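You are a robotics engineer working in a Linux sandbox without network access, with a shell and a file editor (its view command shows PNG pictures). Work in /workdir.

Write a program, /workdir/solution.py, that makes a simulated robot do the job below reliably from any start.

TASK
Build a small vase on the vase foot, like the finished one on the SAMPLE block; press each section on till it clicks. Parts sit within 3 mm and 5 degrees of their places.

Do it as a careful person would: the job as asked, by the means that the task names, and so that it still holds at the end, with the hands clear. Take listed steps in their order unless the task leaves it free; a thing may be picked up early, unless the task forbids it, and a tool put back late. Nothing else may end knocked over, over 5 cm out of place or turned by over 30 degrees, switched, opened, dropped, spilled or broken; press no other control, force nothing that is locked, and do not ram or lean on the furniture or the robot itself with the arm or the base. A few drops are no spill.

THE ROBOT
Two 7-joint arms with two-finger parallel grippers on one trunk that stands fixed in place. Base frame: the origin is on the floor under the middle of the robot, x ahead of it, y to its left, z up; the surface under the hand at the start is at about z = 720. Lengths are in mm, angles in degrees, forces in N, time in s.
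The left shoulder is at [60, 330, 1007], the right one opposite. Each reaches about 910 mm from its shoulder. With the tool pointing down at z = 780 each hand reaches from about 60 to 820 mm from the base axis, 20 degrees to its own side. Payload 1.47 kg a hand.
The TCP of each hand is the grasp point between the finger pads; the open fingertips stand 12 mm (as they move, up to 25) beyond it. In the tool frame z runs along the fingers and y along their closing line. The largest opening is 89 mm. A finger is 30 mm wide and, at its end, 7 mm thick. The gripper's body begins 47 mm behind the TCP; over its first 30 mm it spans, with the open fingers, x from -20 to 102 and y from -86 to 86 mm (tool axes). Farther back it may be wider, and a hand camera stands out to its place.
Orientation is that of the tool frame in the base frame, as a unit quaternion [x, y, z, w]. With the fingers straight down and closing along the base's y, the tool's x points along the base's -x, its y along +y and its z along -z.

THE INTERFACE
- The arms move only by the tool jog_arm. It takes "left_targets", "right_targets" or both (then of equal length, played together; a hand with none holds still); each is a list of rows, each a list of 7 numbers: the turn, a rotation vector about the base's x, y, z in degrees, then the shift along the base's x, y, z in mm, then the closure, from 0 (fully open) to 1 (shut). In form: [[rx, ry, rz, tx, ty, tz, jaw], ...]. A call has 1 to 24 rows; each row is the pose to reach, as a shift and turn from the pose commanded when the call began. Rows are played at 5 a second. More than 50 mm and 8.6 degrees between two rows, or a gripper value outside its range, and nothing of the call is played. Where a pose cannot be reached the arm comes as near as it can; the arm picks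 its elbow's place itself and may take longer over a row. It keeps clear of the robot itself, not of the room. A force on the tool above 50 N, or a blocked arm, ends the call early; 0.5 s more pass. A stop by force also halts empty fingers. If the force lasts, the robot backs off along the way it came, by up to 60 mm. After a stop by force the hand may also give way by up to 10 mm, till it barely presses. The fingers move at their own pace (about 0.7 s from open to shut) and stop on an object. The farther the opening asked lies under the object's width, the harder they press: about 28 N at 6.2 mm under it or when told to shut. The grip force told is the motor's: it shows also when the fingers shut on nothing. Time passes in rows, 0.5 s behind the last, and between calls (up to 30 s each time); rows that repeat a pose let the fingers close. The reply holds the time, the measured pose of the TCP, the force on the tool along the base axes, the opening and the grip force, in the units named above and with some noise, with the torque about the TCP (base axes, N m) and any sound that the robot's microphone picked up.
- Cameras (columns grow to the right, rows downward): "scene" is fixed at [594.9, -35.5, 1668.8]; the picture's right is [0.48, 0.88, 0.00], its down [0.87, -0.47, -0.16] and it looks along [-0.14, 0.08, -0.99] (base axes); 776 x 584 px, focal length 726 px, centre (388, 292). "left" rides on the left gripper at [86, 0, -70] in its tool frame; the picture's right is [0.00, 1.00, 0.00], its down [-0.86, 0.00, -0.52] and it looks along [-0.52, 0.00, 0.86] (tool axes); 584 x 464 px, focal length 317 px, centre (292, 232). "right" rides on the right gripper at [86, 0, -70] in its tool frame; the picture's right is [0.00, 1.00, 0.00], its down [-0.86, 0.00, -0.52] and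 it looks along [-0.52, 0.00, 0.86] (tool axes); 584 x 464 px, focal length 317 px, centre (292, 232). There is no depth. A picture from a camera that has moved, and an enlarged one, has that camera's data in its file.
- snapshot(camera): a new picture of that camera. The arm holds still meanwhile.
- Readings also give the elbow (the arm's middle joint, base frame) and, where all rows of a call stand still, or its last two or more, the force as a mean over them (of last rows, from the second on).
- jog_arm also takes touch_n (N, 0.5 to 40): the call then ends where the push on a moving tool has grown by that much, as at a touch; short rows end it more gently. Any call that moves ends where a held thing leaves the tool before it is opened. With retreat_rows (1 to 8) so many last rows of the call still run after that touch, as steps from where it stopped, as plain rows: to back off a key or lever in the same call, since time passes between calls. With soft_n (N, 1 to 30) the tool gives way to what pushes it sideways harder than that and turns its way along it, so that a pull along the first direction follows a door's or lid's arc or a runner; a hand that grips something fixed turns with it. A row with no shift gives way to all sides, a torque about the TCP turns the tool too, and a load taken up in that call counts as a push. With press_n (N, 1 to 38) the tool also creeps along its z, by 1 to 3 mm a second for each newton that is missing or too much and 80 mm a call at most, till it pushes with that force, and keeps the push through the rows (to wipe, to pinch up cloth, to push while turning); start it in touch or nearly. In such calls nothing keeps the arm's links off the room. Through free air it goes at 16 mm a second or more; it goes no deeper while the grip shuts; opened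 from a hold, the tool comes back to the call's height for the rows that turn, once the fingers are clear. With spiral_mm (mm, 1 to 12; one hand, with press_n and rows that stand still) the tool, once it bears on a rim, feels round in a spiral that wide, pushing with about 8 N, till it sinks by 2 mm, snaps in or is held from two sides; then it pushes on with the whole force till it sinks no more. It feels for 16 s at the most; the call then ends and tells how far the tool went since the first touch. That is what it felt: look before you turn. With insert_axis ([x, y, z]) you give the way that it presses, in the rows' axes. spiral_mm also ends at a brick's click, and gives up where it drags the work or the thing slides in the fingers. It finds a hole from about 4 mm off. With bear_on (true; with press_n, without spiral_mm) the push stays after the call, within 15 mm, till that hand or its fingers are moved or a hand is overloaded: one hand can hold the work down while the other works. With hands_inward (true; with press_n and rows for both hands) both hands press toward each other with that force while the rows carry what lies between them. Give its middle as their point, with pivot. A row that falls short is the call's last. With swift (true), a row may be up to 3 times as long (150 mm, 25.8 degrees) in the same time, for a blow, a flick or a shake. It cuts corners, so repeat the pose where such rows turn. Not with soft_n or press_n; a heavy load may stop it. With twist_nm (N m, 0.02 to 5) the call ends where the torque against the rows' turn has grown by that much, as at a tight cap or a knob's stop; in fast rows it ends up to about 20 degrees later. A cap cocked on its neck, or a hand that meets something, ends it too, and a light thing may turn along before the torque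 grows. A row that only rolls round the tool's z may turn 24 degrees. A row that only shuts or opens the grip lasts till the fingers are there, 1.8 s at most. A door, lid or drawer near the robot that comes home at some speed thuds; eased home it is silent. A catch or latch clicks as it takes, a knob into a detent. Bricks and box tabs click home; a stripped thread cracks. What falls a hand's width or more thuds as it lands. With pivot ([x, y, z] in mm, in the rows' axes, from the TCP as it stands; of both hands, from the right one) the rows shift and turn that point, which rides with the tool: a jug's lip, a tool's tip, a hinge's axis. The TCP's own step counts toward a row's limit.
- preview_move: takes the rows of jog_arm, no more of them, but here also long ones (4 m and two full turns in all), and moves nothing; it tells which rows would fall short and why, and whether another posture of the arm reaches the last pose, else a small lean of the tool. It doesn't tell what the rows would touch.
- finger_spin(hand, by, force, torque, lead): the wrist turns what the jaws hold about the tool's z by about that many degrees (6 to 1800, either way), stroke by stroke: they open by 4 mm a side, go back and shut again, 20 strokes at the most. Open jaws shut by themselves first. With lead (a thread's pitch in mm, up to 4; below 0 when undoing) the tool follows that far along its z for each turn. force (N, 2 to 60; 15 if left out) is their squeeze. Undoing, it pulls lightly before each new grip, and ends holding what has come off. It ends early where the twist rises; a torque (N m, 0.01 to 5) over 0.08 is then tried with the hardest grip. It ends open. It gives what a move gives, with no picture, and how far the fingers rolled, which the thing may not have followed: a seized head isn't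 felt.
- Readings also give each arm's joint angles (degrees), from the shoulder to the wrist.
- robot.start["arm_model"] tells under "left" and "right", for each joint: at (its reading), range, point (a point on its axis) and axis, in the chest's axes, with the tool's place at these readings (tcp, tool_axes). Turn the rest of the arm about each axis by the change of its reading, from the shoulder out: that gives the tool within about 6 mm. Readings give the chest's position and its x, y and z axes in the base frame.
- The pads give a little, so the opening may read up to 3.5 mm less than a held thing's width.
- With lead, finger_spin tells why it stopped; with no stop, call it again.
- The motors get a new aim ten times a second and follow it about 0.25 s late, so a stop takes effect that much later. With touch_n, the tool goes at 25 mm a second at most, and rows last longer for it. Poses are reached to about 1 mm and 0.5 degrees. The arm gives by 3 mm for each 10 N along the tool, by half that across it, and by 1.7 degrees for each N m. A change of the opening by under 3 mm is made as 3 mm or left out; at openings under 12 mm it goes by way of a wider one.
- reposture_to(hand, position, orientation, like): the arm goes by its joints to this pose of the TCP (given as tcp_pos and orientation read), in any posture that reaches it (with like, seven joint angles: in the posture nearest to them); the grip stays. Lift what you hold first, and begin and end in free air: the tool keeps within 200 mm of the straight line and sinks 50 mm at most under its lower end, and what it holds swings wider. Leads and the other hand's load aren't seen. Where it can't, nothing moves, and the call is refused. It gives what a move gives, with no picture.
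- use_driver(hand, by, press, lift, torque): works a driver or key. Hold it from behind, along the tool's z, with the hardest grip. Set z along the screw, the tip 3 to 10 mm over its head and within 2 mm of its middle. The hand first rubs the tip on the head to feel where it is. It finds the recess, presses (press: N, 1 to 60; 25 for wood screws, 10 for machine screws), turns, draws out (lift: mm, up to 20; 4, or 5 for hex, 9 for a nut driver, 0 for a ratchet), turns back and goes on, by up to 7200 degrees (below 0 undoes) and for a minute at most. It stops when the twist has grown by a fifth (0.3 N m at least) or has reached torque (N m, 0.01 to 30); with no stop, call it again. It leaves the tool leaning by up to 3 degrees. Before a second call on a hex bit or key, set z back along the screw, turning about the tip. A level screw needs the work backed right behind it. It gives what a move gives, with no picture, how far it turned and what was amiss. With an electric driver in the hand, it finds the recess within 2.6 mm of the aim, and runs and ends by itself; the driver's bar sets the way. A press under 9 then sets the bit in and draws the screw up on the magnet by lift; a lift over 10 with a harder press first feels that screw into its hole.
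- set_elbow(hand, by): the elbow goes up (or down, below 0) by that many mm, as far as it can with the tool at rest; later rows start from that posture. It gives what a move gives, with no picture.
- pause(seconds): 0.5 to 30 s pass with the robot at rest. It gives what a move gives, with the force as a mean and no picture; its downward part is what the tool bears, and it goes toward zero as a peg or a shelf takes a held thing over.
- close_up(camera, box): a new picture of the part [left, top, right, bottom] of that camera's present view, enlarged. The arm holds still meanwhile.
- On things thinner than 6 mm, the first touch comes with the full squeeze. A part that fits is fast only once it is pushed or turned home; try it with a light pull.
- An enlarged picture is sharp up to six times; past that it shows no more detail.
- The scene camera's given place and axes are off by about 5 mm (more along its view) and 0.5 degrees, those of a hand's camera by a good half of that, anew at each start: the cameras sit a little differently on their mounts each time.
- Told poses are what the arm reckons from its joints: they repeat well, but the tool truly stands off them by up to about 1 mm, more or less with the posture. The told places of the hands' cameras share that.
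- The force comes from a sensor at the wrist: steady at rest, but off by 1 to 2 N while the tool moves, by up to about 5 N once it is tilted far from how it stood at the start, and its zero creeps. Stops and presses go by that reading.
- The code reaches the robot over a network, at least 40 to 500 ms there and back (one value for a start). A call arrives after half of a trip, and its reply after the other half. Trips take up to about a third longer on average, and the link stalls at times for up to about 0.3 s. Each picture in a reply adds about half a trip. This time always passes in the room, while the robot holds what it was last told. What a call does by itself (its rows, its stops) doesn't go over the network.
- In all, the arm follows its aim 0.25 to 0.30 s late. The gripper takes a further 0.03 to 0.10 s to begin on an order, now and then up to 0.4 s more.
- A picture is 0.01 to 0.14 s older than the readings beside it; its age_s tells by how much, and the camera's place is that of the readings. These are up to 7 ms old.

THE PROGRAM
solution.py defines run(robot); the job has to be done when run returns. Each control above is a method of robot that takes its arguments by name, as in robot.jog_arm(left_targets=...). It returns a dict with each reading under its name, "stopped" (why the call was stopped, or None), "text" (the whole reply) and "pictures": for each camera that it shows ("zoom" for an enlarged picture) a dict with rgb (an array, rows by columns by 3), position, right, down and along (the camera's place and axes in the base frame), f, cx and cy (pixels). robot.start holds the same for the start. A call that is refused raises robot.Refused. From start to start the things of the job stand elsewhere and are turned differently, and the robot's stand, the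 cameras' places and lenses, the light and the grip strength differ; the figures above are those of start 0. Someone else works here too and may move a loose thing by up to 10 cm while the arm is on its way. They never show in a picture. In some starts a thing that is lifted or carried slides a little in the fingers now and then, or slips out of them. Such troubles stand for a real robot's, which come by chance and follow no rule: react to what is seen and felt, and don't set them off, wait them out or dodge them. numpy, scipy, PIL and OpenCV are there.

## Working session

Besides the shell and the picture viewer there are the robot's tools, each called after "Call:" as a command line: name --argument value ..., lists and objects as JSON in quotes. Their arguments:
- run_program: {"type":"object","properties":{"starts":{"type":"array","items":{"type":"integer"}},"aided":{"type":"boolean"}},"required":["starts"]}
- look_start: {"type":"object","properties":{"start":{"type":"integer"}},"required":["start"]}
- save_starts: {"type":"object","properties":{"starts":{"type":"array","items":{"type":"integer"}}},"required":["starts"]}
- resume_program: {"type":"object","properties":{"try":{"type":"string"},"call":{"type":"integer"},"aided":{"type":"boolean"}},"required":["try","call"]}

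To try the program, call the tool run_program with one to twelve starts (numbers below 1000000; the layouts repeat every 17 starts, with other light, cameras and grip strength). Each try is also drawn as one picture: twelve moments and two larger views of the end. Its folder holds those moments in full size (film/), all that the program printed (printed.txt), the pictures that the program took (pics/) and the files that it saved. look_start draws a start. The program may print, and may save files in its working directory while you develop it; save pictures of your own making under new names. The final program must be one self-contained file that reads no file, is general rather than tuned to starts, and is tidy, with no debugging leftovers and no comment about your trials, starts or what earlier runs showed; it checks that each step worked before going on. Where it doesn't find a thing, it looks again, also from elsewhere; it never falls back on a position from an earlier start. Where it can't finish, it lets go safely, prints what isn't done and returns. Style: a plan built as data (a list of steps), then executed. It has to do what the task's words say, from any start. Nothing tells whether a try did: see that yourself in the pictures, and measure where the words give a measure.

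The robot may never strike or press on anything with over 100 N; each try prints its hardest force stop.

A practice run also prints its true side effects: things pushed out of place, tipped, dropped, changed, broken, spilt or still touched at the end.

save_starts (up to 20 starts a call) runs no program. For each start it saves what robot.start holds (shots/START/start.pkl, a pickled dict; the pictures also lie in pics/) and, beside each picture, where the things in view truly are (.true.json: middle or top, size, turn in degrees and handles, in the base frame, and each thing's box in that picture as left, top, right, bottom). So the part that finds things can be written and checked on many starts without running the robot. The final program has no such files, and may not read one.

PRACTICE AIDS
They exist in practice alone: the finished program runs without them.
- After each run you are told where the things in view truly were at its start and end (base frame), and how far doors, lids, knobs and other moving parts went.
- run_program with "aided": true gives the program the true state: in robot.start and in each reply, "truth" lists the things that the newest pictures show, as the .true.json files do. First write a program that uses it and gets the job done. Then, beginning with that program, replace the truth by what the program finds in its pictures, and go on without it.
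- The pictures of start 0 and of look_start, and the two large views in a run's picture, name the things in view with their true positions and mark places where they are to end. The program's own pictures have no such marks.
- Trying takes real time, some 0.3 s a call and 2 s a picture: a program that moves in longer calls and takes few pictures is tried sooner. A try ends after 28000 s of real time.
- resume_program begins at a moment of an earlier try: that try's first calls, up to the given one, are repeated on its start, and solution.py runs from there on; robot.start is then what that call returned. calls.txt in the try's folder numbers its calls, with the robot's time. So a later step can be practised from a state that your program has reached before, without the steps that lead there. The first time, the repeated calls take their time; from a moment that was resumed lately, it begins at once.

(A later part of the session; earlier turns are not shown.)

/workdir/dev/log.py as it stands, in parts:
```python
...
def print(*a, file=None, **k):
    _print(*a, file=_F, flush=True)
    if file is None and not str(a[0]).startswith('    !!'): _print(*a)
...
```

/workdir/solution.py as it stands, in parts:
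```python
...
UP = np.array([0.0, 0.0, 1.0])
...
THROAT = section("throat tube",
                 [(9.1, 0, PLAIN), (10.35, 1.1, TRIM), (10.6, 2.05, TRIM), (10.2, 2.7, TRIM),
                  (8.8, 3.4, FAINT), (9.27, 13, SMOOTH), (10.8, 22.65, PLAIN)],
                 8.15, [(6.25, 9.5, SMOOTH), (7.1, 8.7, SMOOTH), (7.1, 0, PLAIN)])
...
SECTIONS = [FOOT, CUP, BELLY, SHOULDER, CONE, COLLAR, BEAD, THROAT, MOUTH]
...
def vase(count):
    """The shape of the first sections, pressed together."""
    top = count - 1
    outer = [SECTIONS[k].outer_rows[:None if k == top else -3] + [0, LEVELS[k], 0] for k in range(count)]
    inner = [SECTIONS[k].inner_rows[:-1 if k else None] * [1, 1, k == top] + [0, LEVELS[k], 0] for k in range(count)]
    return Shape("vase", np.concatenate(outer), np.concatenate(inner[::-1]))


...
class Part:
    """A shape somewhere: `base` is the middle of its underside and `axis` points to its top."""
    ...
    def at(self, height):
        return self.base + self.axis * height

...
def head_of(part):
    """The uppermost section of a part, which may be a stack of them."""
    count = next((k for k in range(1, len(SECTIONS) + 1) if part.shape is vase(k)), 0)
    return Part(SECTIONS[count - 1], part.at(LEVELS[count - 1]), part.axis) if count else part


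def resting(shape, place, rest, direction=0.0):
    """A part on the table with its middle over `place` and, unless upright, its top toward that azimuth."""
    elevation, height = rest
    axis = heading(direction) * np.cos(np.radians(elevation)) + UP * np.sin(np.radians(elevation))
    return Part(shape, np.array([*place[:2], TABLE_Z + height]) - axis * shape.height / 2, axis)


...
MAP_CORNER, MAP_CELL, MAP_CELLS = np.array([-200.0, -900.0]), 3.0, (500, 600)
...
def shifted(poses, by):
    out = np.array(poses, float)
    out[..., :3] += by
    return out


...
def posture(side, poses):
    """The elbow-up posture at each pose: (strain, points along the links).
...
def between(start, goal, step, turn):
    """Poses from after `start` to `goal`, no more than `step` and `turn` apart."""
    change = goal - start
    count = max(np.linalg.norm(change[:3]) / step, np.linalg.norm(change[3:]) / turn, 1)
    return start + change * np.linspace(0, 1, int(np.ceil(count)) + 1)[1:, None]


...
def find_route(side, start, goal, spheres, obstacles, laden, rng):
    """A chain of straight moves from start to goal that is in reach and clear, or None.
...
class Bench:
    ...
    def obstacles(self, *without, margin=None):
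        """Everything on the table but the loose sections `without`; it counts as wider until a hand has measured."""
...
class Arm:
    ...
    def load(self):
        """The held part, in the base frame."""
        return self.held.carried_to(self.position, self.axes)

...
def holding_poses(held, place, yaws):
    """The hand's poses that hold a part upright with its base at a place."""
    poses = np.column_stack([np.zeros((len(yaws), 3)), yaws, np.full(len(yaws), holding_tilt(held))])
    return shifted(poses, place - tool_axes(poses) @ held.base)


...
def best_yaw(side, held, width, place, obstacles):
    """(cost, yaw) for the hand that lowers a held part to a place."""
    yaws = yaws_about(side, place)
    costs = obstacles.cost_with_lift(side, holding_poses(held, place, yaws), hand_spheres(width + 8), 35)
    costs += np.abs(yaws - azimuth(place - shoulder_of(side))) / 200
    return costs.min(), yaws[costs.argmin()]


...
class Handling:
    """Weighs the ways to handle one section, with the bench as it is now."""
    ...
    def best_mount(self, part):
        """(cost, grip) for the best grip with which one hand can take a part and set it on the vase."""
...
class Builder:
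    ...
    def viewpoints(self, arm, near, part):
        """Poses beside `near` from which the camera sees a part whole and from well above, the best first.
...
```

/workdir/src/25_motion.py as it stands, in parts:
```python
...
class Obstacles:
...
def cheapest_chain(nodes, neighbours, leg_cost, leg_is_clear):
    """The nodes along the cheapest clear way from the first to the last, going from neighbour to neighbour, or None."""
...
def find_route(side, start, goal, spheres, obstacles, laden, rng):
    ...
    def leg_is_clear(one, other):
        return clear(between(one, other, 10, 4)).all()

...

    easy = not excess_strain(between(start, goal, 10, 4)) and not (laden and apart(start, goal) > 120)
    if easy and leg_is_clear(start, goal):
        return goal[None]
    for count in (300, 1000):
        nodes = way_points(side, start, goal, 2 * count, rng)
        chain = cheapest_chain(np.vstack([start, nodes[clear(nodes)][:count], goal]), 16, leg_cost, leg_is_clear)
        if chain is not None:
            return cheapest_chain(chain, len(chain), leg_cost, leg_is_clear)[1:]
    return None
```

```bash
cd /workdir; cat > dev/x16.py <<'E'
import sys, pickle, json, time, importlib.util, types
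import numpy as np
spec = importlib.util.spec_from_file_location('S', '/workdir/solution.py'); S = importlib.util.module_from_spec(spec); sys.modules['S'] = S; spec.loader.exec_module(S)
globals().update({k: v for k, v in vars(S).items() if not k.startswith('__')})
np.set_printoptions(precision=2, suppress=True, linewidth=170)
rows = []
for lay in map(int, sys.argv[1:]):
    d = pickle.load(open(f'shots/{lay}/start.pkl', 'rb')); b = Builder(types.SimpleNamespace(start=d)); bench = b.bench
    T = {t['name']: t for t in json.load(open(f'shots/{lay}/pics/000_scene.true.json'))['things']}
    bench.sample = Part(vase(9), np.array([*T['sample block']['centre'][:2], 748.])); base = np.array([*T['vase foot']['centre'][:2], 720.])
    bench.clutter = np.full(MAP_CELLS, 100.); bench.errors = [(np.zeros(3), np.zeros(3))]
    bench.places = [np.array(t['centre']) for t in T.values()]
    for s in SECTIONS[1:]:
        t = T[s.name]; bench.loose[s] = resting(s, np.array(t['centre']), min(s.rests, key=lambda r: abs(90 - t['tilt'] - r[0])), t['yaw'] + 102.)
    for k, s in enumerate(SECTIONS[1:], 1):
        bench.built = k; bench.stack = Part(vase(k), base)
        cost, grip = Handling(bench, {'left': 0, 'right': 0}, bench.obstacles(s)).best_mount(bench.loose[s])
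        part = bench.loose.pop(s)
        if not grip: continue
        arm = b.arms[grip.side]; arm.held = grip.held; arm.reply = dict(d); arm.reply[f'{grip.side}_gripper_width'] = grip.width
        yaw = best_yaw(arm.side, arm.held, grip.width, bench.stack.at(bench.stack.shape.seat), bench.obstacles())[1]
        for y in [yaw] + [17.7] * (lay == 4 and s is THROAT):
            over = holding_poses(arm.held, bench.stack.top + UP * 12, [y])[0]
            view = b.viewpoints(arm, over, head_of(bench.stack))[0]; start = shifted(grip.pose, UP * 52); out = []
            for S.EASY_STRAIN in (9, 0.5):
                t0 = time.time(); r = find_route(arm.side, start, view, arm.spheres, bench.obstacles(), True, np.random.default_rng(1)); t0 = time.time() - t0
                if r is None: out += [np.nan] * 4; continue
                c = [start, *r]; P = np.concatenate([between(a, e, 10, 3) for a, e in zip(c, c[1:])]); st = posture(arm.side, P)[0]
                out += [st.max(), np.linalg.norm(np.diff(np.array(c), axis=0), axis=1).sum(), P[:, 2].max() - max(start[2], view[2]), t0]
            rows.append(out)
            if abs(out[0] - out[4]) > 0.03 or abs(out[1] - out[5]) > 20 or out[0] > 0.7: print(lay, s.name, 'ends', posture(arm.side, np.array([start, view]))[0], np.array(out[:4]), np.array(out[4:]), flush=True)
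        arm.held = None
print(len(rows), np.nanmean(rows, 0), np.isnan(rows).sum(0))
E
export OMP_NUM_THREADS=1; (timeout 280 python3 dev/x16.py 4 0 1 2 3 5 6 7 8 > /tmp/a.txt 2>&1 &); timeout 280 python3 dev/x16.py 9 10 11 12 13 14 15 16 > /tmp/b.txt 2>&1; sleep 8; cat /tmp/a.txt /tmp/b.txt
```

```text
4 neck cone ends [0.13 0.09] [  0.35 207.47   0.     0.22] [  0.49 228.38   0.     0.22]
4 neck collar ends [0.27 0.  ] [  0.98 670.42   0.     0.23] [  0.53 659.36   0.     0.24]
4 throat tube ends [0.28 0.62] [  1.   360.85   0.     0.3 ] [  0.69 407.7    0.     0.23]
0 neck cone ends [0.15 0.  ] [  0.56 297.13   0.     0.21] [  0.48 270.46   0.     0.32]
1 belly ring ends [0.32 0.  ] [  0.91 351.83   0.     0.28] [  0.59 341.43  11.79   0.37]
1 neck cone ends [0.59 0.  ] [  0.66 405.58   0.     0.24] [  0.62 410.79   0.     0.23]
1 neck collar ends [0. 0.] [  0.73 305.13   0.     0.23] [  0.47 367.67   0.     0.22]
1 neck bead ends [0.06 0.  ] [  0.82 529.32   0.     0.22] [  0.46 671.16   0.     0.36]
1 throat tube ends [0.23 0.4 ] [  0.94 373.92   0.     0.38] [  0.45 399.48   6.31   0.28]
Traceback (most recent call last):
  File "/workdir/dev/x16.py", line 10, in <module>
    bench.sample = Part(vase(9), np.array([*T['sample block']['centre'][:2], 748.])); base = np.array([*T['vase foot']['centre'][:2], 720.])
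                                            ~^^^^^^^^^^^^^^^^
KeyError: 'sample block'
9 neck cone ends [0.19 0.05] [  0.64 377.74   0.     0.25] [  0.4  423.4    1.75   0.25]
10 belly ring ends [0.16 0.  ] [  0.77 313.02   0.     0.23] [  0.3  313.57   0.     0.22]
11 shoulder ring ends [0. 0.] [  0.59 360.48   0.     0.27] [  0.   209.14   0.     0.25]
11 throat tube ends [0.   0.44] [  0.65 301.11   0.     0.28] [  0.45 330.09   0.     0.24]
12 shoulder ring ends [0.  0.6] [  0.86 304.03   0.8    0.28] [  0.6  300.14   0.     0.27]
12 neck cone ends [0.71 0.28] [  0.87 317.34   0.     0.38] [  0.85 311.79   0.     0.29]
12 fluted mouth ends [0.12 0.  ] [  0.65 248.66   0.     0.26] [  0.11 244.9    0.     0.25]
14 belly ring ends [0.13 0.  ] [  0.53 195.65   5.93   0.24] [  0.24 210.35   0.52   0.25]
15 neck cone ends [0. 0.] [  0.58 341.02   1.77   0.28] [  0.23 298.76   1.77   0.29]
15 neck bead ends [0. 0.] [  0.64 479.23   0.     0.26] [  0.04 456.24   0.     0.25]
16 belly ring ends [0.13 0.  ] [  0.49 333.11  18.88   0.32] [  0.21 331.54  35.89   0.34]
16 throat tube ends [0.   0.37] [  0.86 475.74   0.     0.34] [  0.37 385.83   0.     0.29]
62 [  0.23 275.28   0.71   0.23   0.16 272.1    1.3    0.22] [0 0 0 0 0 0 0 0]
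```

```bash
cd /workdir; python3 - <<'E'
p='src/25_motion.py'; s=open(p).read()
s=s.replace('''            return cheapest_chain(chain, len(chain), leg_cost, leg_is_clear)[1:]
    return None
''','''            return cheapest_chain(chain, len(chain), leg_cost, leg_is_clear)[1:]
    return goal[None] if leg_is_clear(start, goal) else None
''')
open(p,'w').write(s)
E
python3 dev/final.py; awk 'length>120' solution.py; grep -n " log(" solution.py; python3 -m pyflakes solution.py 2>&1 | head; diff v/final_d.py solution.py; cp solution.py v/final_e.py; cp -r src v/src_2400; timeout 100 python3 dev/x16.py 4 | tail -3
```

```text
2192 lines
python3.13: No module named pyflakes
311a312
> EASY_STRAIN, STRAIN_COST = 0.5, 1000.0
319,322d319
< def parking_pose(side):
<     return np.array([120.0, 640.0 * SIDES[side], HIGH_UP, 79.0 * SIDES[side], 0.0])
< 
< 
328a326,338
> def parking_pose(side, view):
>     """High up beside the shoulder, or else ahead of it if the hand would there be in the middle of a view."""
>     beside = np.array([120.0, 640.0 * SIDES[side], HIGH_UP, 79.0 * SIDES[side], 0.0])
>     ahead = raised_pose(side, shoulder_of(side) + heading(0.0))
>     return max(beside, ahead, key=lambda pose: min(
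>         angle_between(unit(pose[:3] + UP * 100 - view.eye), view.axes[:, 2]), 22))
> 
> 
> def easy_joints(side, place):
>     """Joint angles that hold the hand high on the way to a place, with the elbow up and the wrist unwound."""
>     return np.array([-SIDES[side] * azimuth(place[:3] - shoulder_of(side)), -20, 0, 118, 0, 85, 0])
> 
> 
521c531
<     A laden hand keeps low and over the bare table where it can.
---
>     Where it can, the hand keeps to easy poses, and a laden one keeps low and over the bare table.
525a536,539
>     def excess_strain(poses):
>         strain = posture(side, poses.reshape(-1, 5))[0].reshape(poses.shape[:-1])
>         return np.maximum(strain - max(EASY_STRAIN, end_strain.max() + 0.05), 0).max(0)
> 
539c553,554
<         return 10 + np.linalg.norm(other - one, axis=1) + laden * apart(one, other) * risk.mean(0)
---
>         return (10 + np.linalg.norm(other - one, axis=1) + laden * apart(one, other) * risk.mean(0)
>                 + STRAIN_COST * excess_strain(passed))
541c556,557
<     if not (laden and apart(start, goal) > 120) and leg_is_clear(start, goal):
---
>     easy = not excess_strain(between(start, goal, 10, 4)) and not (laden and apart(start, goal) > 120)
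>     if easy and leg_is_clear(start, goal):
548c564
<     return None
---
>     return goal[None] if leg_is_clear(start, goal) else None
1323,1325c1339,1349
<     def reposture(self, pose):
<         """Goes by the joints to a pose high above the table, elbow up and wrist unwound; tells whether it could."""
<         outward = azimuth(pose[:3] - shoulder_of(self.side)) * -SIDES[self.side]
---
>     def tool_at(self, joints):
>         """The tool's (position, axes) at these joint angles."""
>         model, turn, shift = self.robot.start["arm_model"][self.side], Rotation.identity(), np.zeros(3)
>         for axis, point, angle in zip(np.array(model["axis"]), np.array(model["point"]), joints - model["at"]):
>             joint = Rotation.from_rotvec(unit(axis) * angle, degrees=True)
>             turn, shift = turn * joint, shift + turn.apply(point - joint.apply(point))
>         position = self.robot.start["chest position"] + shift + turn.apply(model["tcp"])
>         return position, turn.apply(model["tool_axes"]).T
> 
>     def swing_to(self, position, axes, joints):
>         """Goes by the joints to a pose, in the posture most like `joints`; tells whether it could."""
1328,1332c1352,1354
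<                 reply = self.robot.reposture_to(
<                     hand=self.side, position=pose[:3].tolist(), like=[float(outward), -20, 0, 118, 0, 85, 0],
<                     orientation=Rotation.from_matrix(tool_axes(pose)).as_quat().tolist())
<                 self.yaw, self.parked = pose[3], False
<                 self.take(reply, pose[:3])
---
>                 self.take(self.robot.reposture_to(hand=self.side, position=position.tolist(), like=joints.tolist(),
>                                                   orientation=Rotation.from_matrix(axes).as_quat().tolist()), position)
>                 self.parked = False
1335a1358,1372
>     def reposture(self, pose):
>         """Swings to a pose high above the table, elbow up and wrist unwound; tells whether it could.
> 
>         Where that is too wide a swing, the arm first unwinds on the spot, bit by bit, if the hand keeps high for that.
>         """
>         goal = pose[:3], tool_axes(pose), easy_joints(self.side, pose)
>         arrived = self.swing_to(*goal)
>         stages = np.linspace(self.reading("joint angles"), easy_joints(self.side, self.position), 5)
>         if not arrived and min(self.tool_at(joints)[0][2] for joints in stages) > HIGH_UP - 80:
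>             for joints in stages[1:]:
>                 self.swing_to(*self.tool_at(joints), joints)
>             arrived = self.swing_to(*goal)
>         self.yaw = pose[3] if arrived else self.yaw
>         return arrived
> 
1698,1699c1735,1737
<         if not arm.reposture(parking_pose(arm.side)):
<             self.go(arm, parking_pose(arm.side))
---
>         pose = parking_pose(arm.side, self.bench.scene.foreseen(UP))
>         if not arm.reposture(pose):
>             self.go(arm, pose)
1714a1753
>         unsure = len(bench.doubted(wanted)) > 2
1718c1757,1758
<             missing += [wanted] * (wanted not in missing)
---
>             unsure = True
>         missing += [wanted] * (unsure and wanted not in missing)
4 neck collar ends [0.27 0.  ] [  0.98 670.42   0.     0.27] [  0.53 659.36   0.     0.26]
4 throat tube ends [0.28 0.62] [  1.   360.85   0.     0.32] [  0.69 407.7    0.     0.27]
9 [  0.51 325.68   0.06   0.23   0.44 330.99   0.06   0.22] [0 0 0 0 0 0 0 0]
```

Call:
run_program --starts '[173,174,181,182,183,184,185,186,187,188,189,190]'

```text
start 173: the program ran to its end; ended at 844 s after 476 calls; force stops 0; side effects: none; picture: runs/053_start173/film.png
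truly, at the start (base frame, mm): vase foot middle [335.0, 202.0, 737.0], turned 174.0 degrees; lower belly cup middle [343.0, 101.0, 736.0], turned -47.0 degrees; belly ring middle [324.0, 584.0, 736.0], turned 140.0 degrees; shoulder ring middle [434.0, 189.0, 736.0], turned 170.0 degrees; neck cone middle [314.0, 297.0, 740.0], turned -105.0 degrees; neck collar middle [393.0, 416.0, 733.0], turned -98.0 degrees; neck bead middle [344.0, 505.0, 733.0], turned -21.0 degrees; throat tube middle [420.0, 272.0, 730.0], turned 46.0 degrees; fluted mouth middle [301.0, 387.0, 734.0], turned -40.0 degrees; small sample vase middle [490.0, 370.0, 857.0], turned -90.0 degrees; sample block middle [490.0, 370.0, 734.0], turned -90.0 degrees; hammer middle [610.0, 220.0, 736.0], turned -82.0 degrees; spanner middle [570.0, 500.0, 725.0], turned -85.0 degrees; ring punch middle [714.0, 460.0, 790.0], turned -90.0 degrees
truly, at the end (base frame, mm): vase foot middle [335.0, 201.0, 737.0], turned 175.0 degrees; lower belly cup middle [335.0, 201.0, 762.0], turned -67.0 degrees; belly ring middle [335.0, 201.0, 785.0], turned 80.0 degrees; shoulder ring middle [335.0, 201.0, 809.0], turned -163.0 degrees; neck cone middle [335.0, 201.0, 837.0], turned -110.0 degrees; neck collar middle [335.0, 201.0, 863.0], turned 154.0 degrees; neck bead middle [335.0, 201.0, 880.0], turned -76.0 degrees; throat tube middle [335.0, 201.0, 901.0], turned 49.0 degrees; fluted mouth middle [335.0, 201.0, 922.0], turned -78.0 degrees; small sample vase middle [490.0, 370.0, 857.0], turned -90.0 degrees; sample block middle [490.0, 370.0, 734.0], turned -90.0 degrees; ring punch middle [714.0, 460.0, 790.0], turned -90.0 degrees; spanner middle [570.0, 500.0, 725.0], turned -85.0 degrees; hammer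 middle [610.0, 220.0, 736.0], turned -82.0 degrees; dot punch middle [714.0, 580.0, 789.0], turned -90.0 degrees
put on the lower belly cup: the right hand stopped short: stopped in row 5 (right hand): the held thing left the tool; the commanded pose is now the measured one
put on the neck collar: the neck collar is not where it seemed to be
put on the throat tube: the left hand stopped short: stopped in row 5 (left hand): the held thing left the tool; the commanded pose is now the measured one
The vase is built; every section clicked.

start 174: the program ran to its end; ended at 568 s after 352 calls; force stops 0; side effects: none; picture: runs/053_start174/film.png
truly, at the start (base frame, mm): vase foot middle [757.0, -33.0, 737.0], turned 9.0 degrees; lower belly cup middle [492.0, -58.0, 736.0], turned -94.0 degrees; belly ring middle [678.0, 86.0, 736.0], turned -113.0 degrees; shoulder ring middle [482.0, -200.0, 736.0], turned 47.0 degrees; neck cone middle [561.0, 9.0, 740.0], turned 38.0 degrees; neck collar middle [467.0, -333.0, 733.0], turned -33.0 degrees; neck bead middle [638.0, -74.0, 733.0], turned -166.0 degrees; throat tube middle [542.0, -144.0, 730.0], turned 96.0 degrees; fluted mouth middle [586.0, -193.0, 734.0], turned -58.0 degrees; small sample vase middle [714.0, -191.0, 857.0], turned -135.0 degrees; sample block middle [714.0, -191.0, 734.0], turned -135.0 degrees
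truly, at the end (base frame, mm): vase foot middle [756.0, -33.0, 737.0], turned 10.0 degrees; lower belly cup middle [756.0, -33.0, 762.0], turned -24.0 degrees; belly ring middle [756.0, -33.0, 785.0], turned -123.0 degrees; shoulder ring middle [756.0, -33.0, 809.0], turned 128.0 degrees; neck cone middle [756.0, -33.0, 837.0], turned 87.0 degrees; neck collar middle [756.0, -33.0, 863.0], turned 35.0 degrees; neck bead middle [756.0, -33.0, 880.0], turned -108.0 degrees; throat tube middle [756.0, -33.0, 901.0], turned 122.0 degrees; fluted mouth middle [756.0, -33.0, 922.0], turned 10.0 degrees
The vase is built; every section clicked.

start 181: the program ran to its end; ended at 678 s after 384 calls; force stops 0; side effects: none; picture: runs/053_start181/film.png
truly, at the start (base frame, mm): vase foot middle [463.0, -189.0, 737.0], turned -151.0 degrees; lower belly cup middle [407.0, -91.0, 736.0], turned -12.0 degrees; belly ring middle [634.0, -68.0, 736.0], turned 39.0 degrees; shoulder ring middle [599.0, -165.0, 736.0], turned -171.0 degrees; neck cone middle [712.0, 34.0, 740.0], turned -32.0 degrees; neck collar middle [487.0, -71.0, 733.0], turned -78.0 degrees; neck bead middle [527.0, -31.0, 733.0], turned 95.0 degrees; throat tube middle [503.0, -299.0, 730.0], turned -98.0 degrees; fluted mouth middle [630.0, 108.0, 734.0], turned 123.0 degrees; hammer middle [693.0, -311.0, 736.0], turned -127.0 degrees; small sample vase middle [714.0, -120.0, 857.0], turned -135.0 degrees; sample block middle [714.0, -120.0, 734.0], turned -135.0 degrees; marker pen middle [792.0, -396.0, 729.0], turned -120.0 degrees
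truly, at the end (base frame, mm): vase foot middle [464.0, -190.0, 737.0], turned -151.0 degrees; lower belly cup middle [464.0, -190.0, 762.0], turned -8.0 degrees; belly ring middle [464.0, -190.0, 785.0], turned 66.0 degrees; shoulder ring middle [464.0, -190.0, 809.0], turned 178.0 degrees; neck cone middle [464.0, -190.0, 837.0], turned -63.0 degrees; neck collar middle [464.0, -190.0, 863.0], turned -161.0 degrees; neck bead middle [464.0, -190.0, 880.0], turned 82.0 degrees; throat tube middle [464.0, -190.0, 901.0], turned 38.0 degrees; fluted mouth middle [464.0, -190.0, 922.0], turned 104.0 degrees
The vase is built; every section clicked.

start 182: the program ran to its end; ended at 564 s after 340 calls; force stops 0; side effects: none; picture: runs/053_start182/film.png
truly, at the start (base frame, mm): vase foot middle [377.0, 345.0, 737.0], turned -4.0 degrees; lower belly cup middle [282.0, 124.0, 736.0], turned 158.0 degrees; belly ring middle [391.0, 449.0, 736.0], turned -22.0 degrees; shoulder ring middle [414.0, 134.0, 736.0], turned -160.0 degrees; neck cone middle [291.0, 345.0, 740.0], turned -26.0 degrees; neck collar middle [362.0, 220.0, 733.0], turned -48.0 degrees; neck bead middle [362.0, 599.0, 733.0], turned -8.0 degrees; throat tube middle [427.0, 238.0, 730.0], turned -82.0 degrees; fluted mouth middle [295.0, 465.0, 734.0], turned -21.0 degrees; small sample vase middle [540.0, 370.0, 857.0], turned -90.0 degrees; sample block middle [540.0, 370.0, 734.0], turned -90.0 degrees; spanner middle [620.0, 500.0, 725.0], turned -85.0 degrees; hammer middle [660.0, 220.0, 736.0], turned -82.0 degrees
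truly, at the end (base frame, mm): vase foot middle [379.0, 346.0, 737.0], turned -5.0 degrees; belly ring middle [380.0, 346.0, 785.0], turned -41.0 degrees; shoulder ring middle [380.0, 346.0, 809.0], turned -130.0 degrees; neck cone middle [380.0, 346.0, 837.0], turned -132.0 degrees; neck collar middle [380.0, 346.0, 862.0], turned -25.0 degrees; neck bead middle [380.0, 346.0, 880.0], turned -46.0 degrees; throat tube middle [380.0, 346.0, 900.0], turned -70.0 degrees; fluted mouth middle [380.0, 346.0, 922.0], turned -48.0 degrees
The vase is built; every section clicked.

start 183: the program ran to its end; ended at 692 s after 353 calls; force stops 0; side effects: none; picture: runs/053_start183/film.png
truly, at the start (base frame, mm): vase foot middle [591.0, -148.0, 737.0], turned 120.0 degrees; lower belly cup middle [511.0, -209.0, 736.0], turned -37.0 degrees; belly ring middle [722.0, 108.0, 736.0], turned -9.0 degrees; shoulder ring middle [327.0, -197.0, 736.0], turned -108.0 degrees; neck cone middle [520.0, 61.0, 740.0], turned 169.0 degrees; neck collar middle [452.0, -12.0, 733.0], turned 2.0 degrees; neck bead middle [523.0, -60.0, 733.0], turned -55.0 degrees; throat tube middle [411.0, -91.0, 730.0], turned 134.0 degrees; fluted mouth middle [596.0, 159.0, 734.0], turned -151.0 degrees; small sample vase middle [679.0, -85.0, 857.0], turned -135.0 degrees; hammer middle [658.0, -276.0, 736.0], turned -127.0 degrees; sample block middle [679.0, -85.0, 734.0], turned -135.0 degrees
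truly, at the end (base frame, mm): vase foot middle [593.0, -147.0, 737.0], turned 122.0 degrees; lower belly cup middle [593.0, -147.0, 762.0], turned 30.0 degrees; belly ring middle [593.0, -147.0, 785.0], turned -14.0 degrees; shoulder ring middle [593.0, -147.0, 809.0], turned -12.0 degrees; neck cone middle [593.0, -147.0, 837.0], turned 117.0 degrees; neck collar middle [593.0, -147.0, 863.0], turned -50.0 degrees; neck bead middle [593.0, -147.0, 880.0], turned -127.0 degrees; throat tube middle [593.0, -147.0, 901.0], turned -146.0 degrees; fluted mouth middle [593.0, -147.0, 922.0], turned -174.0 degrees
The vase is built; every section clicked.

start 184: the program ran to its end; ended at 721 s after 386 calls; force stops 0; side effects: none; picture: runs/053_start184/film.png
truly, at the start (base frame, mm): vase foot middle [608.0, 76.0, 737.0], turned 40.0 degrees; lower belly cup middle [483.0, 63.0, 736.0], turned -162.0 degrees; belly ring middle [736.0, 88.0, 736.0], turned -179.0 degrees; shoulder ring middle [550.0, -80.0, 736.0], turned 127.0 degrees; neck cone middle [563.0, 16.0, 740.0], turned 50.0 degrees; neck collar middle [420.0, -33.0, 733.0], turned 114.0 degrees; neck bead middle [617.0, 246.0, 733.0], turned 82.0 degrees; throat tube middle [414.0, -156.0, 730.0], turned -148.0 degrees; fluted mouth middle [671.0, 173.0, 734.0], turned 82.0 degrees; small sample vase middle [714.0, -49.0, 857.0], turned -135.0 degrees; sample block middle [714.0, -49.0, 734.0], turned -135.0 degrees; hammer middle [693.0, -240.0, 736.0], turned -127.0 degrees
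truly, at the end (base frame, mm): vase foot middle [609.0, 74.0, 737.0], turned 40.0 degrees; lower belly cup middle [609.0, 74.0, 762.0], turned -160.0 degrees; belly ring middle [609.0, 74.0, 785.0], turned -160.0 degrees; shoulder ring middle [609.0, 74.0, 809.0], turned 139.0 degrees; neck cone middle [609.0, 74.0, 837.0], turned 146.0 degrees; neck collar middle [609.0, 74.0, 863.0], turned 136.0 degrees; neck bead middle [609.0, 74.0, 880.0], turned 66.0 degrees; throat tube middle [609.0, 74.0, 901.0], turned 126.0 degrees; fluted mouth middle [609.0, 74.0, 922.0], turned 41.0 degrees
put on the lower belly cup: the left camera has too few views of the shoulder ring that agree
The vase is built; every section clicked.

start 185: the program ran to its end; ended at 807 s after 395 calls; force stops 0; side effects: none; picture: runs/053_start185/film.png
truly, at the start (base frame, mm): vase foot middle [585.0, -121.0, 737.0], turned -72.0 degrees; lower belly cup middle [384.0, -123.0, 736.0], turned 110.0 degrees; belly ring middle [820.0, 42.0, 736.0], turned -89.0 degrees; shoulder ring middle [544.0, -275.0, 736.0], turned -20.0 degrees; neck cone middle [650.0, 18.0, 740.0], turned -127.0 degrees; neck collar middle [481.0, -154.0, 733.0], turned -139.0 degrees; neck bead middle [687.0, 167.0, 733.0], turned -72.0 degrees; throat tube middle [564.0, -45.0, 730.0], turned 94.0 degrees; fluted mouth middle [540.0, 59.0, 734.0], turned -54.0 degrees; hammer middle [728.0, -276.0, 736.0], turned -127.0 degrees; small sample vase middle [750.0, -85.0, 857.0], turned -135.0 degrees; sample block middle [750.0, -85.0, 734.0], turned -135.0 degrees; marker pen middle [827.0, -360.0, 729.0], turned -120.0 degrees; ring punch middle [971.0, -179.0, 790.0],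 turned -135.0 degrees
truly, at the end (base frame, mm): vase foot middle [585.0, -121.0, 737.0], turned -71.0 degrees; lower belly cup middle [585.0, -121.0, 762.0], turned 99.0 degrees; belly ring middle [585.0, -121.0, 785.0], turned -44.0 degrees; shoulder ring middle [585.0, -121.0, 809.0], turned -3.0 degrees; neck cone middle [585.0, -121.0, 837.0], turned -137.0 degrees; neck collar middle [585.0, -121.0, 863.0], turned -145.0 degrees; neck bead middle [585.0, -121.0, 880.0], turned -66.0 degrees; throat tube middle [585.0, -121.0, 901.0], turned -27.0 degrees; fluted mouth middle [585.0, -121.0, 922.0], turned -71.0 degrees
The vase is built; every section clicked.

start 186: the program ran to its end; ended at 513 s after 320 calls; force stops 0; side effects: none; picture: runs/053_start186/film.png
truly, at the start (base frame, mm): vase foot middle [688.0, -162.0, 737.0], turned 80.0 degrees; lower belly cup middle [598.0, -8.0, 736.0], turned 16.0 degrees; belly ring middle [629.0, 140.0, 736.0], turned -88.0 degrees; shoulder ring middle [564.0, -98.0, 736.0], turned 65.0 degrees; neck cone middle [515.0, -20.0, 740.0], turned -85.0 degrees; neck collar middle [451.0, -134.0, 733.0], turned -166.0 degrees; neck bead middle [476.0, 91.0, 733.0], turned 156.0 degrees; throat tube middle [541.0, 65.0, 730.0], turned -107.0 degrees; fluted mouth middle [398.0, -30.0, 734.0], turned 36.0 degrees; small sample vase middle [690.0, 20.0, 857.0], turned -90.0 degrees; sample block middle [690.0, 20.0, 734.0], turned -90.0 degrees; hammer middle [810.0, -130.0, 736.0], turned -82.0 degrees; spanner middle [770.0, 150.0, 725.0], turned -85.0 degrees; dot punch middle [914.0, 230.0, 789.0], turned -90.0 degrees; ring punch middle [914.0, 110.0, 790.0], turned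 -90.0 degrees
truly, at the end (base frame, mm): vase foot middle [690.0, -162.0, 737.0], turned 79.0 degrees; lower belly cup middle [690.0, -162.0, 762.0], turned 60.0 degrees; belly ring middle [690.0, -162.0, 785.0], turned -127.0 degrees; shoulder ring middle [690.0, -162.0, 809.0], turned 57.0 degrees; neck cone middle [690.0, -162.0, 837.0], turned -105.0 degrees; neck collar middle [690.0, -162.0, 863.0], turned -179.0 degrees; neck bead middle [690.0, -162.0, 880.0], turned 125.0 degrees; throat tube middle [690.0, -162.0, 901.0], turned -105.0 degrees; fluted mouth middle [690.0, -162.0, 922.0], turned 84.0 degrees
The vase is built; every section clicked.

start 187: the program ran to its end; ended at 834 s after 411 calls; force stops 0; side effects: none; picture: runs/053_start187/film.png
truly, at the start (base frame, mm): vase foot middle [553.0, -65.0, 737.0], turned -129.0 degrees; lower belly cup middle [339.0, -127.0, 736.0], turned 4.0 degrees; belly ring middle [644.0, 28.0, 736.0], turned -171.0 degrees; shoulder ring middle [443.0, -190.0, 736.0], turned -16.0 degrees; neck cone middle [759.0, 55.0, 740.0], turned 25.0 degrees; neck collar middle [546.0, -196.0, 733.0], turned -120.0 degrees; neck bead middle [567.0, 176.0, 733.0], turned -70.0 degrees; throat tube middle [532.0, 6.0, 730.0], turned 103.0 degrees; fluted mouth middle [531.0, 85.0, 734.0], turned 49.0 degrees; small sample vase middle [679.0, -85.0, 857.0], turned -135.0 degrees; hammer middle [658.0, -276.0, 736.0], turned -127.0 degrees; sample block middle [679.0, -85.0, 734.0], turned -135.0 degrees; marker pen middle [757.0, -360.0, 729.0], turned -120.0 degrees
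truly, at the end (base frame, mm): vase foot middle [554.0, -66.0, 737.0], turned -128.0 degrees; lower belly cup middle [554.0, -66.0, 762.0], turned 10.0 degrees; belly ring middle [554.0, -66.0, 785.0], turned 165.0 degrees; shoulder ring middle [554.0, -66.0, 809.0], turned -14.0 degrees; neck cone middle [554.0, -66.0, 837.0], turned -22.0 degrees; neck collar middle [554.0, -66.0, 863.0], turned -81.0 degrees; neck bead middle [554.0, -66.0, 880.0], turned -90.0 degrees; throat tube middle [554.0, -66.0, 901.0], turned 51.0 degrees; fluted mouth middle [554.0, -66.0, 922.0], turned 38.0 degrees
put on the neck collar: the neck collar is not where it seemed to be
The vase is built; every section clicked.

start 188: the program ran to its end; ended at 2300 s after 737 calls; force stops 0; side effects: bud throat on the floor; picture: runs/053_start188/film.png
truly, at the start (base frame, mm): vase foot middle [412.0, 36.0, 737.0], turned -112.0 degrees; lower belly cup middle [290.0, 116.0, 736.0], turned -180.0 degrees; belly ring middle [366.0, 360.0, 736.0], turned 153.0 degrees; shoulder ring middle [297.0, 193.0, 736.0], turned -99.0 degrees; neck cone middle [252.0, 425.0, 740.0], turned -164.0 degrees; neck collar middle [449.0, 238.0, 733.0], turned -135.0 degrees; neck bead middle [367.0, 490.0, 733.0], turned -58.0 degrees; throat tube middle [243.0, 44.0, 730.0], turned -143.0 degrees; fluted mouth middle [439.0, 563.0, 734.0], turned -18.0 degrees; small sample vase middle [490.0, 320.0, 857.0], turned -90.0 degrees; hammer middle [610.0, 170.0, 736.0], turned -82.0 degrees; spanner middle [570.0, 450.0, 725.0], turned -85.0 degrees; sample block middle [490.0, 320.0, 734.0], turned -90.0 degrees; dot punch middle [714.0, 530.0, 789.0], turned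 -90.0 degrees; ring punch middle [714.0, 410.0, 790.0], turned -90.0 degrees; punch block middle [710.0, 470.0, 746.0], turned -90.0 degrees
truly, at the end (base frame, mm): vase foot middle [412.0, 36.0, 737.0], turned -112.0 degrees; belly ring middle [412.0, 36.0, 785.0], turned -168.0 degrees; shoulder ring middle [412.0, 36.0, 809.0], turned -119.0 degrees; neck cone middle [412.0, 36.0, 837.0], turned -179.0 degrees; neck collar middle [412.0, 36.0, 863.0], turned 108.0 degrees; neck bead middle [412.0, 36.0, 880.0], turned -126.0 degrees; throat tube middle [514.0, -977.0, 10.0], turned -155.0 degrees; fluted mouth middle [439.0, 563.0, 734.0], turned -18.0 degrees
truly, parts that move: vice screw bar turns from 0 (shut) to 200 (open) degrees: 0 at the start, 0 to 0 on the way, 0 at the end
put on the throat tube: the right hand stopped short: stopped in row 7 (right hand): the held thing left the tool; the commanded pose is now the measured one
put on the throat tube: the throat tube is nowhere to be seen
put on the throat tube: the throat tube is nowhere to be seen
put on the throat tube: the throat tube is nowhere to be seen
put on the throat tube: the throat tube is not where it seemed to be
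put on the throat tube: the throat tube is nowhere to be seen
put on the throat tube: the throat tube is not where it seemed to be
put on the throat tube: the throat tube is nowhere to be seen
Not done: put on the throat tube; press home the throat tube; put on the fluted mouth; press home the fluted mouth

start 189: the program ran to its end; ended at 690 s after 408 calls; force stops 0; side effects: none; picture: runs/053_start189/film.png
truly, at the start (base frame, mm): vase foot middle [485.0, -61.0, 737.0], turned 30.0 degrees; lower belly cup middle [583.0, -160.0, 736.0], turned 98.0 degrees; belly ring middle [613.0, 96.0, 736.0], turned -83.0 degrees; shoulder ring middle [440.0, -169.0, 736.0], turned 152.0 degrees; neck cone middle [667.0, -53.0, 740.0], turned -171.0 degrees; neck collar middle [570.0, -280.0, 733.0], turned -34.0 degrees; neck bead middle [732.0, 97.0, 733.0], turned -103.0 degrees; throat tube middle [577.0, -24.0, 730.0], turned 88.0 degrees; fluted mouth middle [699.0, 44.0, 734.0], turned -132.0 degrees; small sample vase middle [750.0, -85.0, 857.0], turned -135.0 degrees; hammer middle [728.0, -276.0, 736.0], turned -127.0 degrees
truly, at the end (base frame, mm): vase foot middle [486.0, -62.0, 737.0], turned 28.0 degrees; lower belly cup middle [486.0, -62.0, 762.0], turned 109.0 degrees; belly ring middle [486.0, -62.0, 785.0], turned -111.0 degrees; shoulder ring middle [486.0, -62.0, 809.0], turned 161.0 degrees; neck cone middle [486.0, -62.0, 837.0], turned -92.0 degrees; neck collar middle [487.0, -62.0, 863.0], turned -9.0 degrees; neck bead middle [487.0, -62.0, 880.0], turned -155.0 degrees; throat tube middle [487.0, -62.0, 901.0], turned -147.0 degrees; fluted mouth middle [487.0, -62.0, 922.0], turned 63.0 degrees
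put on the belly ring: the belly ring is not where it seemed to be
put on the fluted mouth: the left hand stopped short: stopped in row 5 (left hand): the held thing left the tool; the commanded pose is now the measured one
The vase is built; every section clicked.

start 190: the program ran to its end; ended at 655 s after 379 calls; force stops 0; side effects: none; picture: runs/053_start190/film.png
truly, at the start (base frame, mm): vase foot middle [335.0, 202.0, 737.0], turned 174.0 degrees; lower belly cup middle [343.0, 101.0, 736.0], turned -47.0 degrees; belly ring middle [324.0, 584.0, 736.0], turned 140.0 degrees; shoulder ring middle [434.0, 189.0, 736.0], turned 170.0 degrees; neck cone middle [314.0, 297.0, 740.0], turned -105.0 degrees; neck collar middle [393.0, 416.0, 733.0], turned -98.0 degrees; neck bead middle [344.0, 505.0, 733.0], turned -21.0 degrees; throat tube middle [420.0, 272.0, 730.0], turned 46.0 degrees; fluted mouth middle [301.0, 387.0, 734.0], turned -40.0 degrees; small sample vase middle [490.0, 370.0, 857.0], turned -90.0 degrees; hammer middle [610.0, 220.0, 736.0], turned -82.0 degrees; sample block middle [490.0, 370.0, 734.0], turned -90.0 degrees; spanner middle [570.0, 500.0, 725.0], turned -85.0 degrees; marker pen middle [740.0, 230.0, 729.0], turned -75.0 degrees
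truly, at the end (base frame, mm): vase foot middle [336.0, 203.0, 737.0], turned 175.0 degrees; lower belly cup middle [336.0, 203.0, 761.0], turned -41.0 degrees; belly ring middle [336.0, 203.0, 785.0], turned 80.0 degrees; shoulder ring middle [336.0, 203.0, 809.0], turned -163.0 degrees; neck cone middle [336.0, 203.0, 837.0], turned -109.0 degrees; neck collar middle [336.0, 203.0, 862.0], turned 133.0 degrees; neck bead middle [336.0, 203.0, 880.0], turned -76.0 degrees; throat tube middle [336.0, 203.0, 900.0], turned 110.0 degrees; fluted mouth middle [336.0, 203.0, 921.0], turned -78.0 degrees
put on the belly ring: the belly ring is not where it seemed to be
The vase is built; every section clicked.
```

View /workdir/runs/053_start188/film.png

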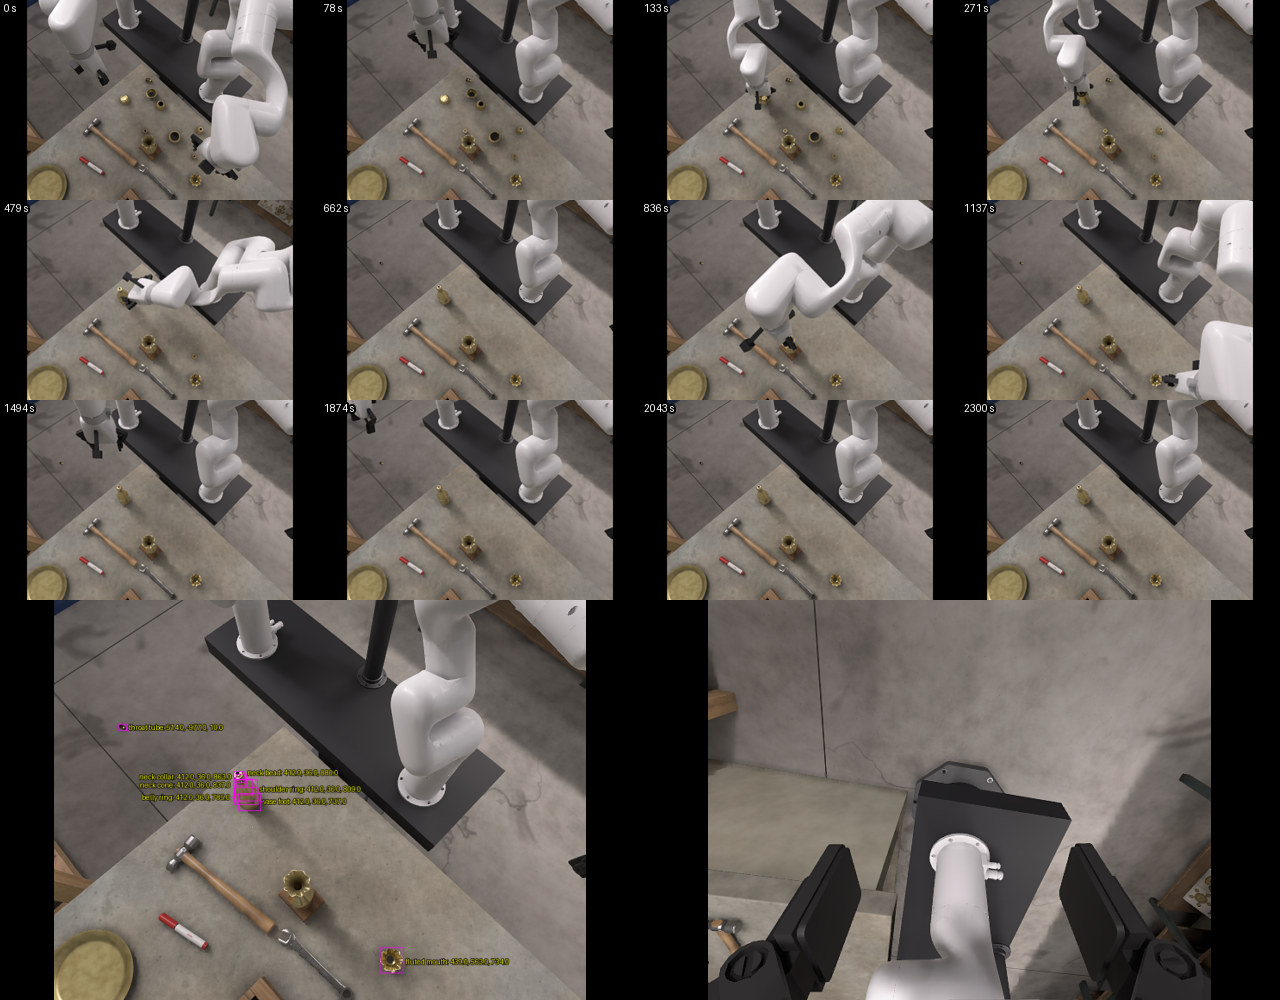

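View /workdir/runs/053_start182/film.png

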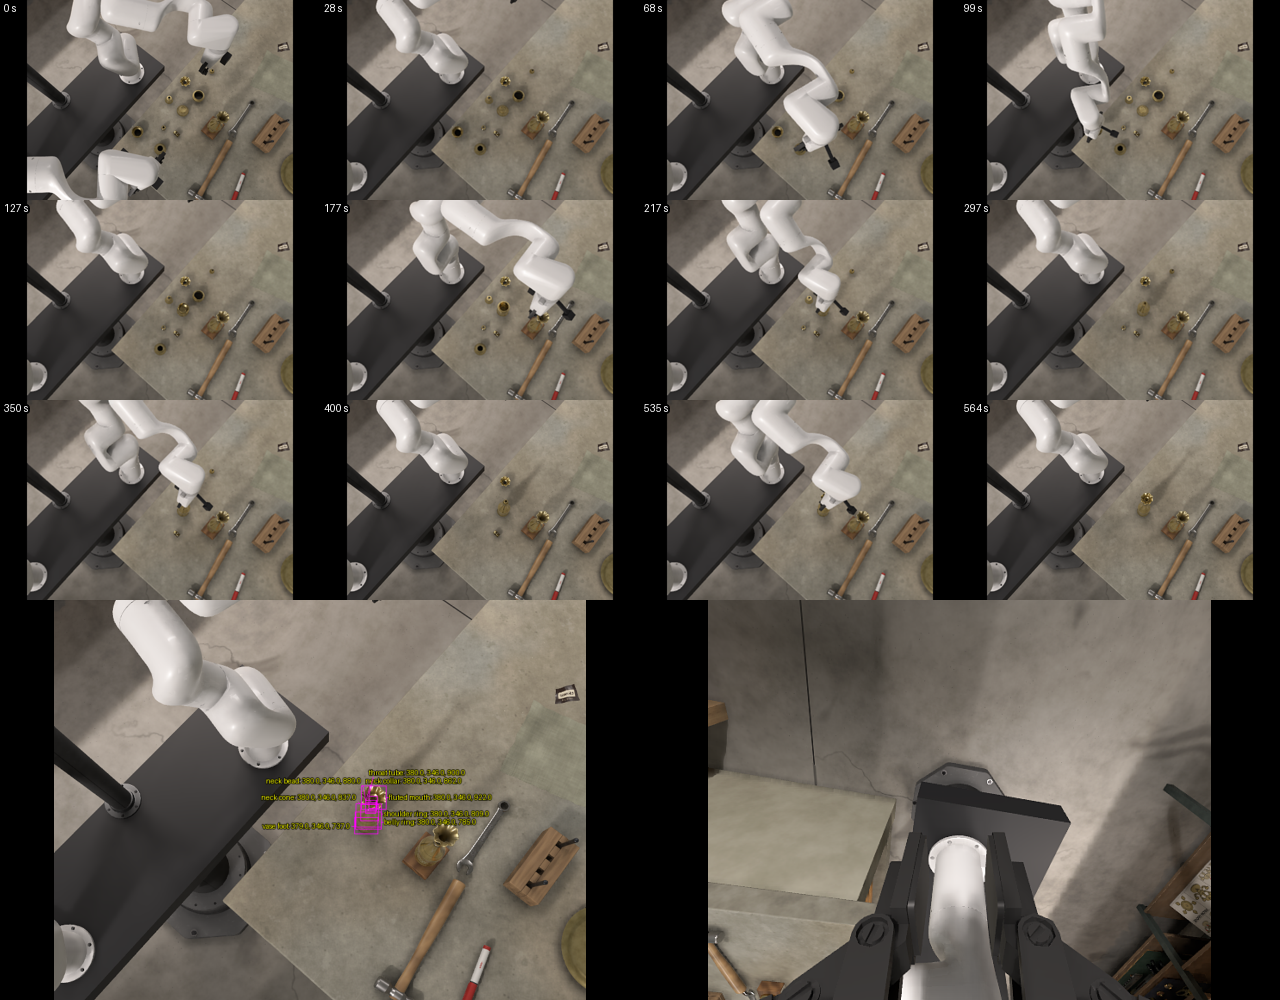

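```bash
cd /workdir; cmp solution.py v/final_e.py && cmp solution.py runs/053_start190/solution.py && echo "solution.py is the file that was run"; awk 'length>120' solution.py | wc -l; grep -nE " log\(|open\(|pickle|truth|np\.load|imread|imwrite" solution.py; grep -n "print(" solution.py; grep -niE "#.*(start [0-9]|trial|earlier run)" solution.py; tail -32 solution.py
```

```text
solution.py is the file that was run
0
2178:            print(f"{step.title}: {trouble}")
2190:        print("Not done: " + "; ".join(step.title for step in to_do))
2192:        print("The vase is built; every section clicked.")
    arguments: tuple = ()


PLAN = [Step(f"{title} the {shape.name}", action, (shape,)) for shape in SECTIONS[1:]
        for title, action in (("put on", Builder.put_on), ("press home", Builder.press_home))]
WITHDRAW = Step("take the hands clear", Builder.park_both)


def carry_out(builder, step):
    """Tries a step; whatever goes wrong, the hands are emptied before the next attempt.  Tells whether it was done."""
    for attempt in range(ATTEMPTS):
        try:
            if attempt or step is WITHDRAW:
                builder.recover()
            step.action(builder, *step.arguments)
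            return True
        except Exception as trouble:
            print(f"{step.title}: {trouble}")
    return False


def run(robot):
    builder = Builder(robot)
    to_do = list(PLAN)
    while to_do and carry_out(builder, to_do[0]):
        del to_do[0]
    if not carry_out(builder, WITHDRAW):
        to_do.append(WITHDRAW)
    if to_do:
        print("Not done: " + "; ".join(step.title for step in to_do))
    else:
        print("The vase is built; every section clicked.")
```

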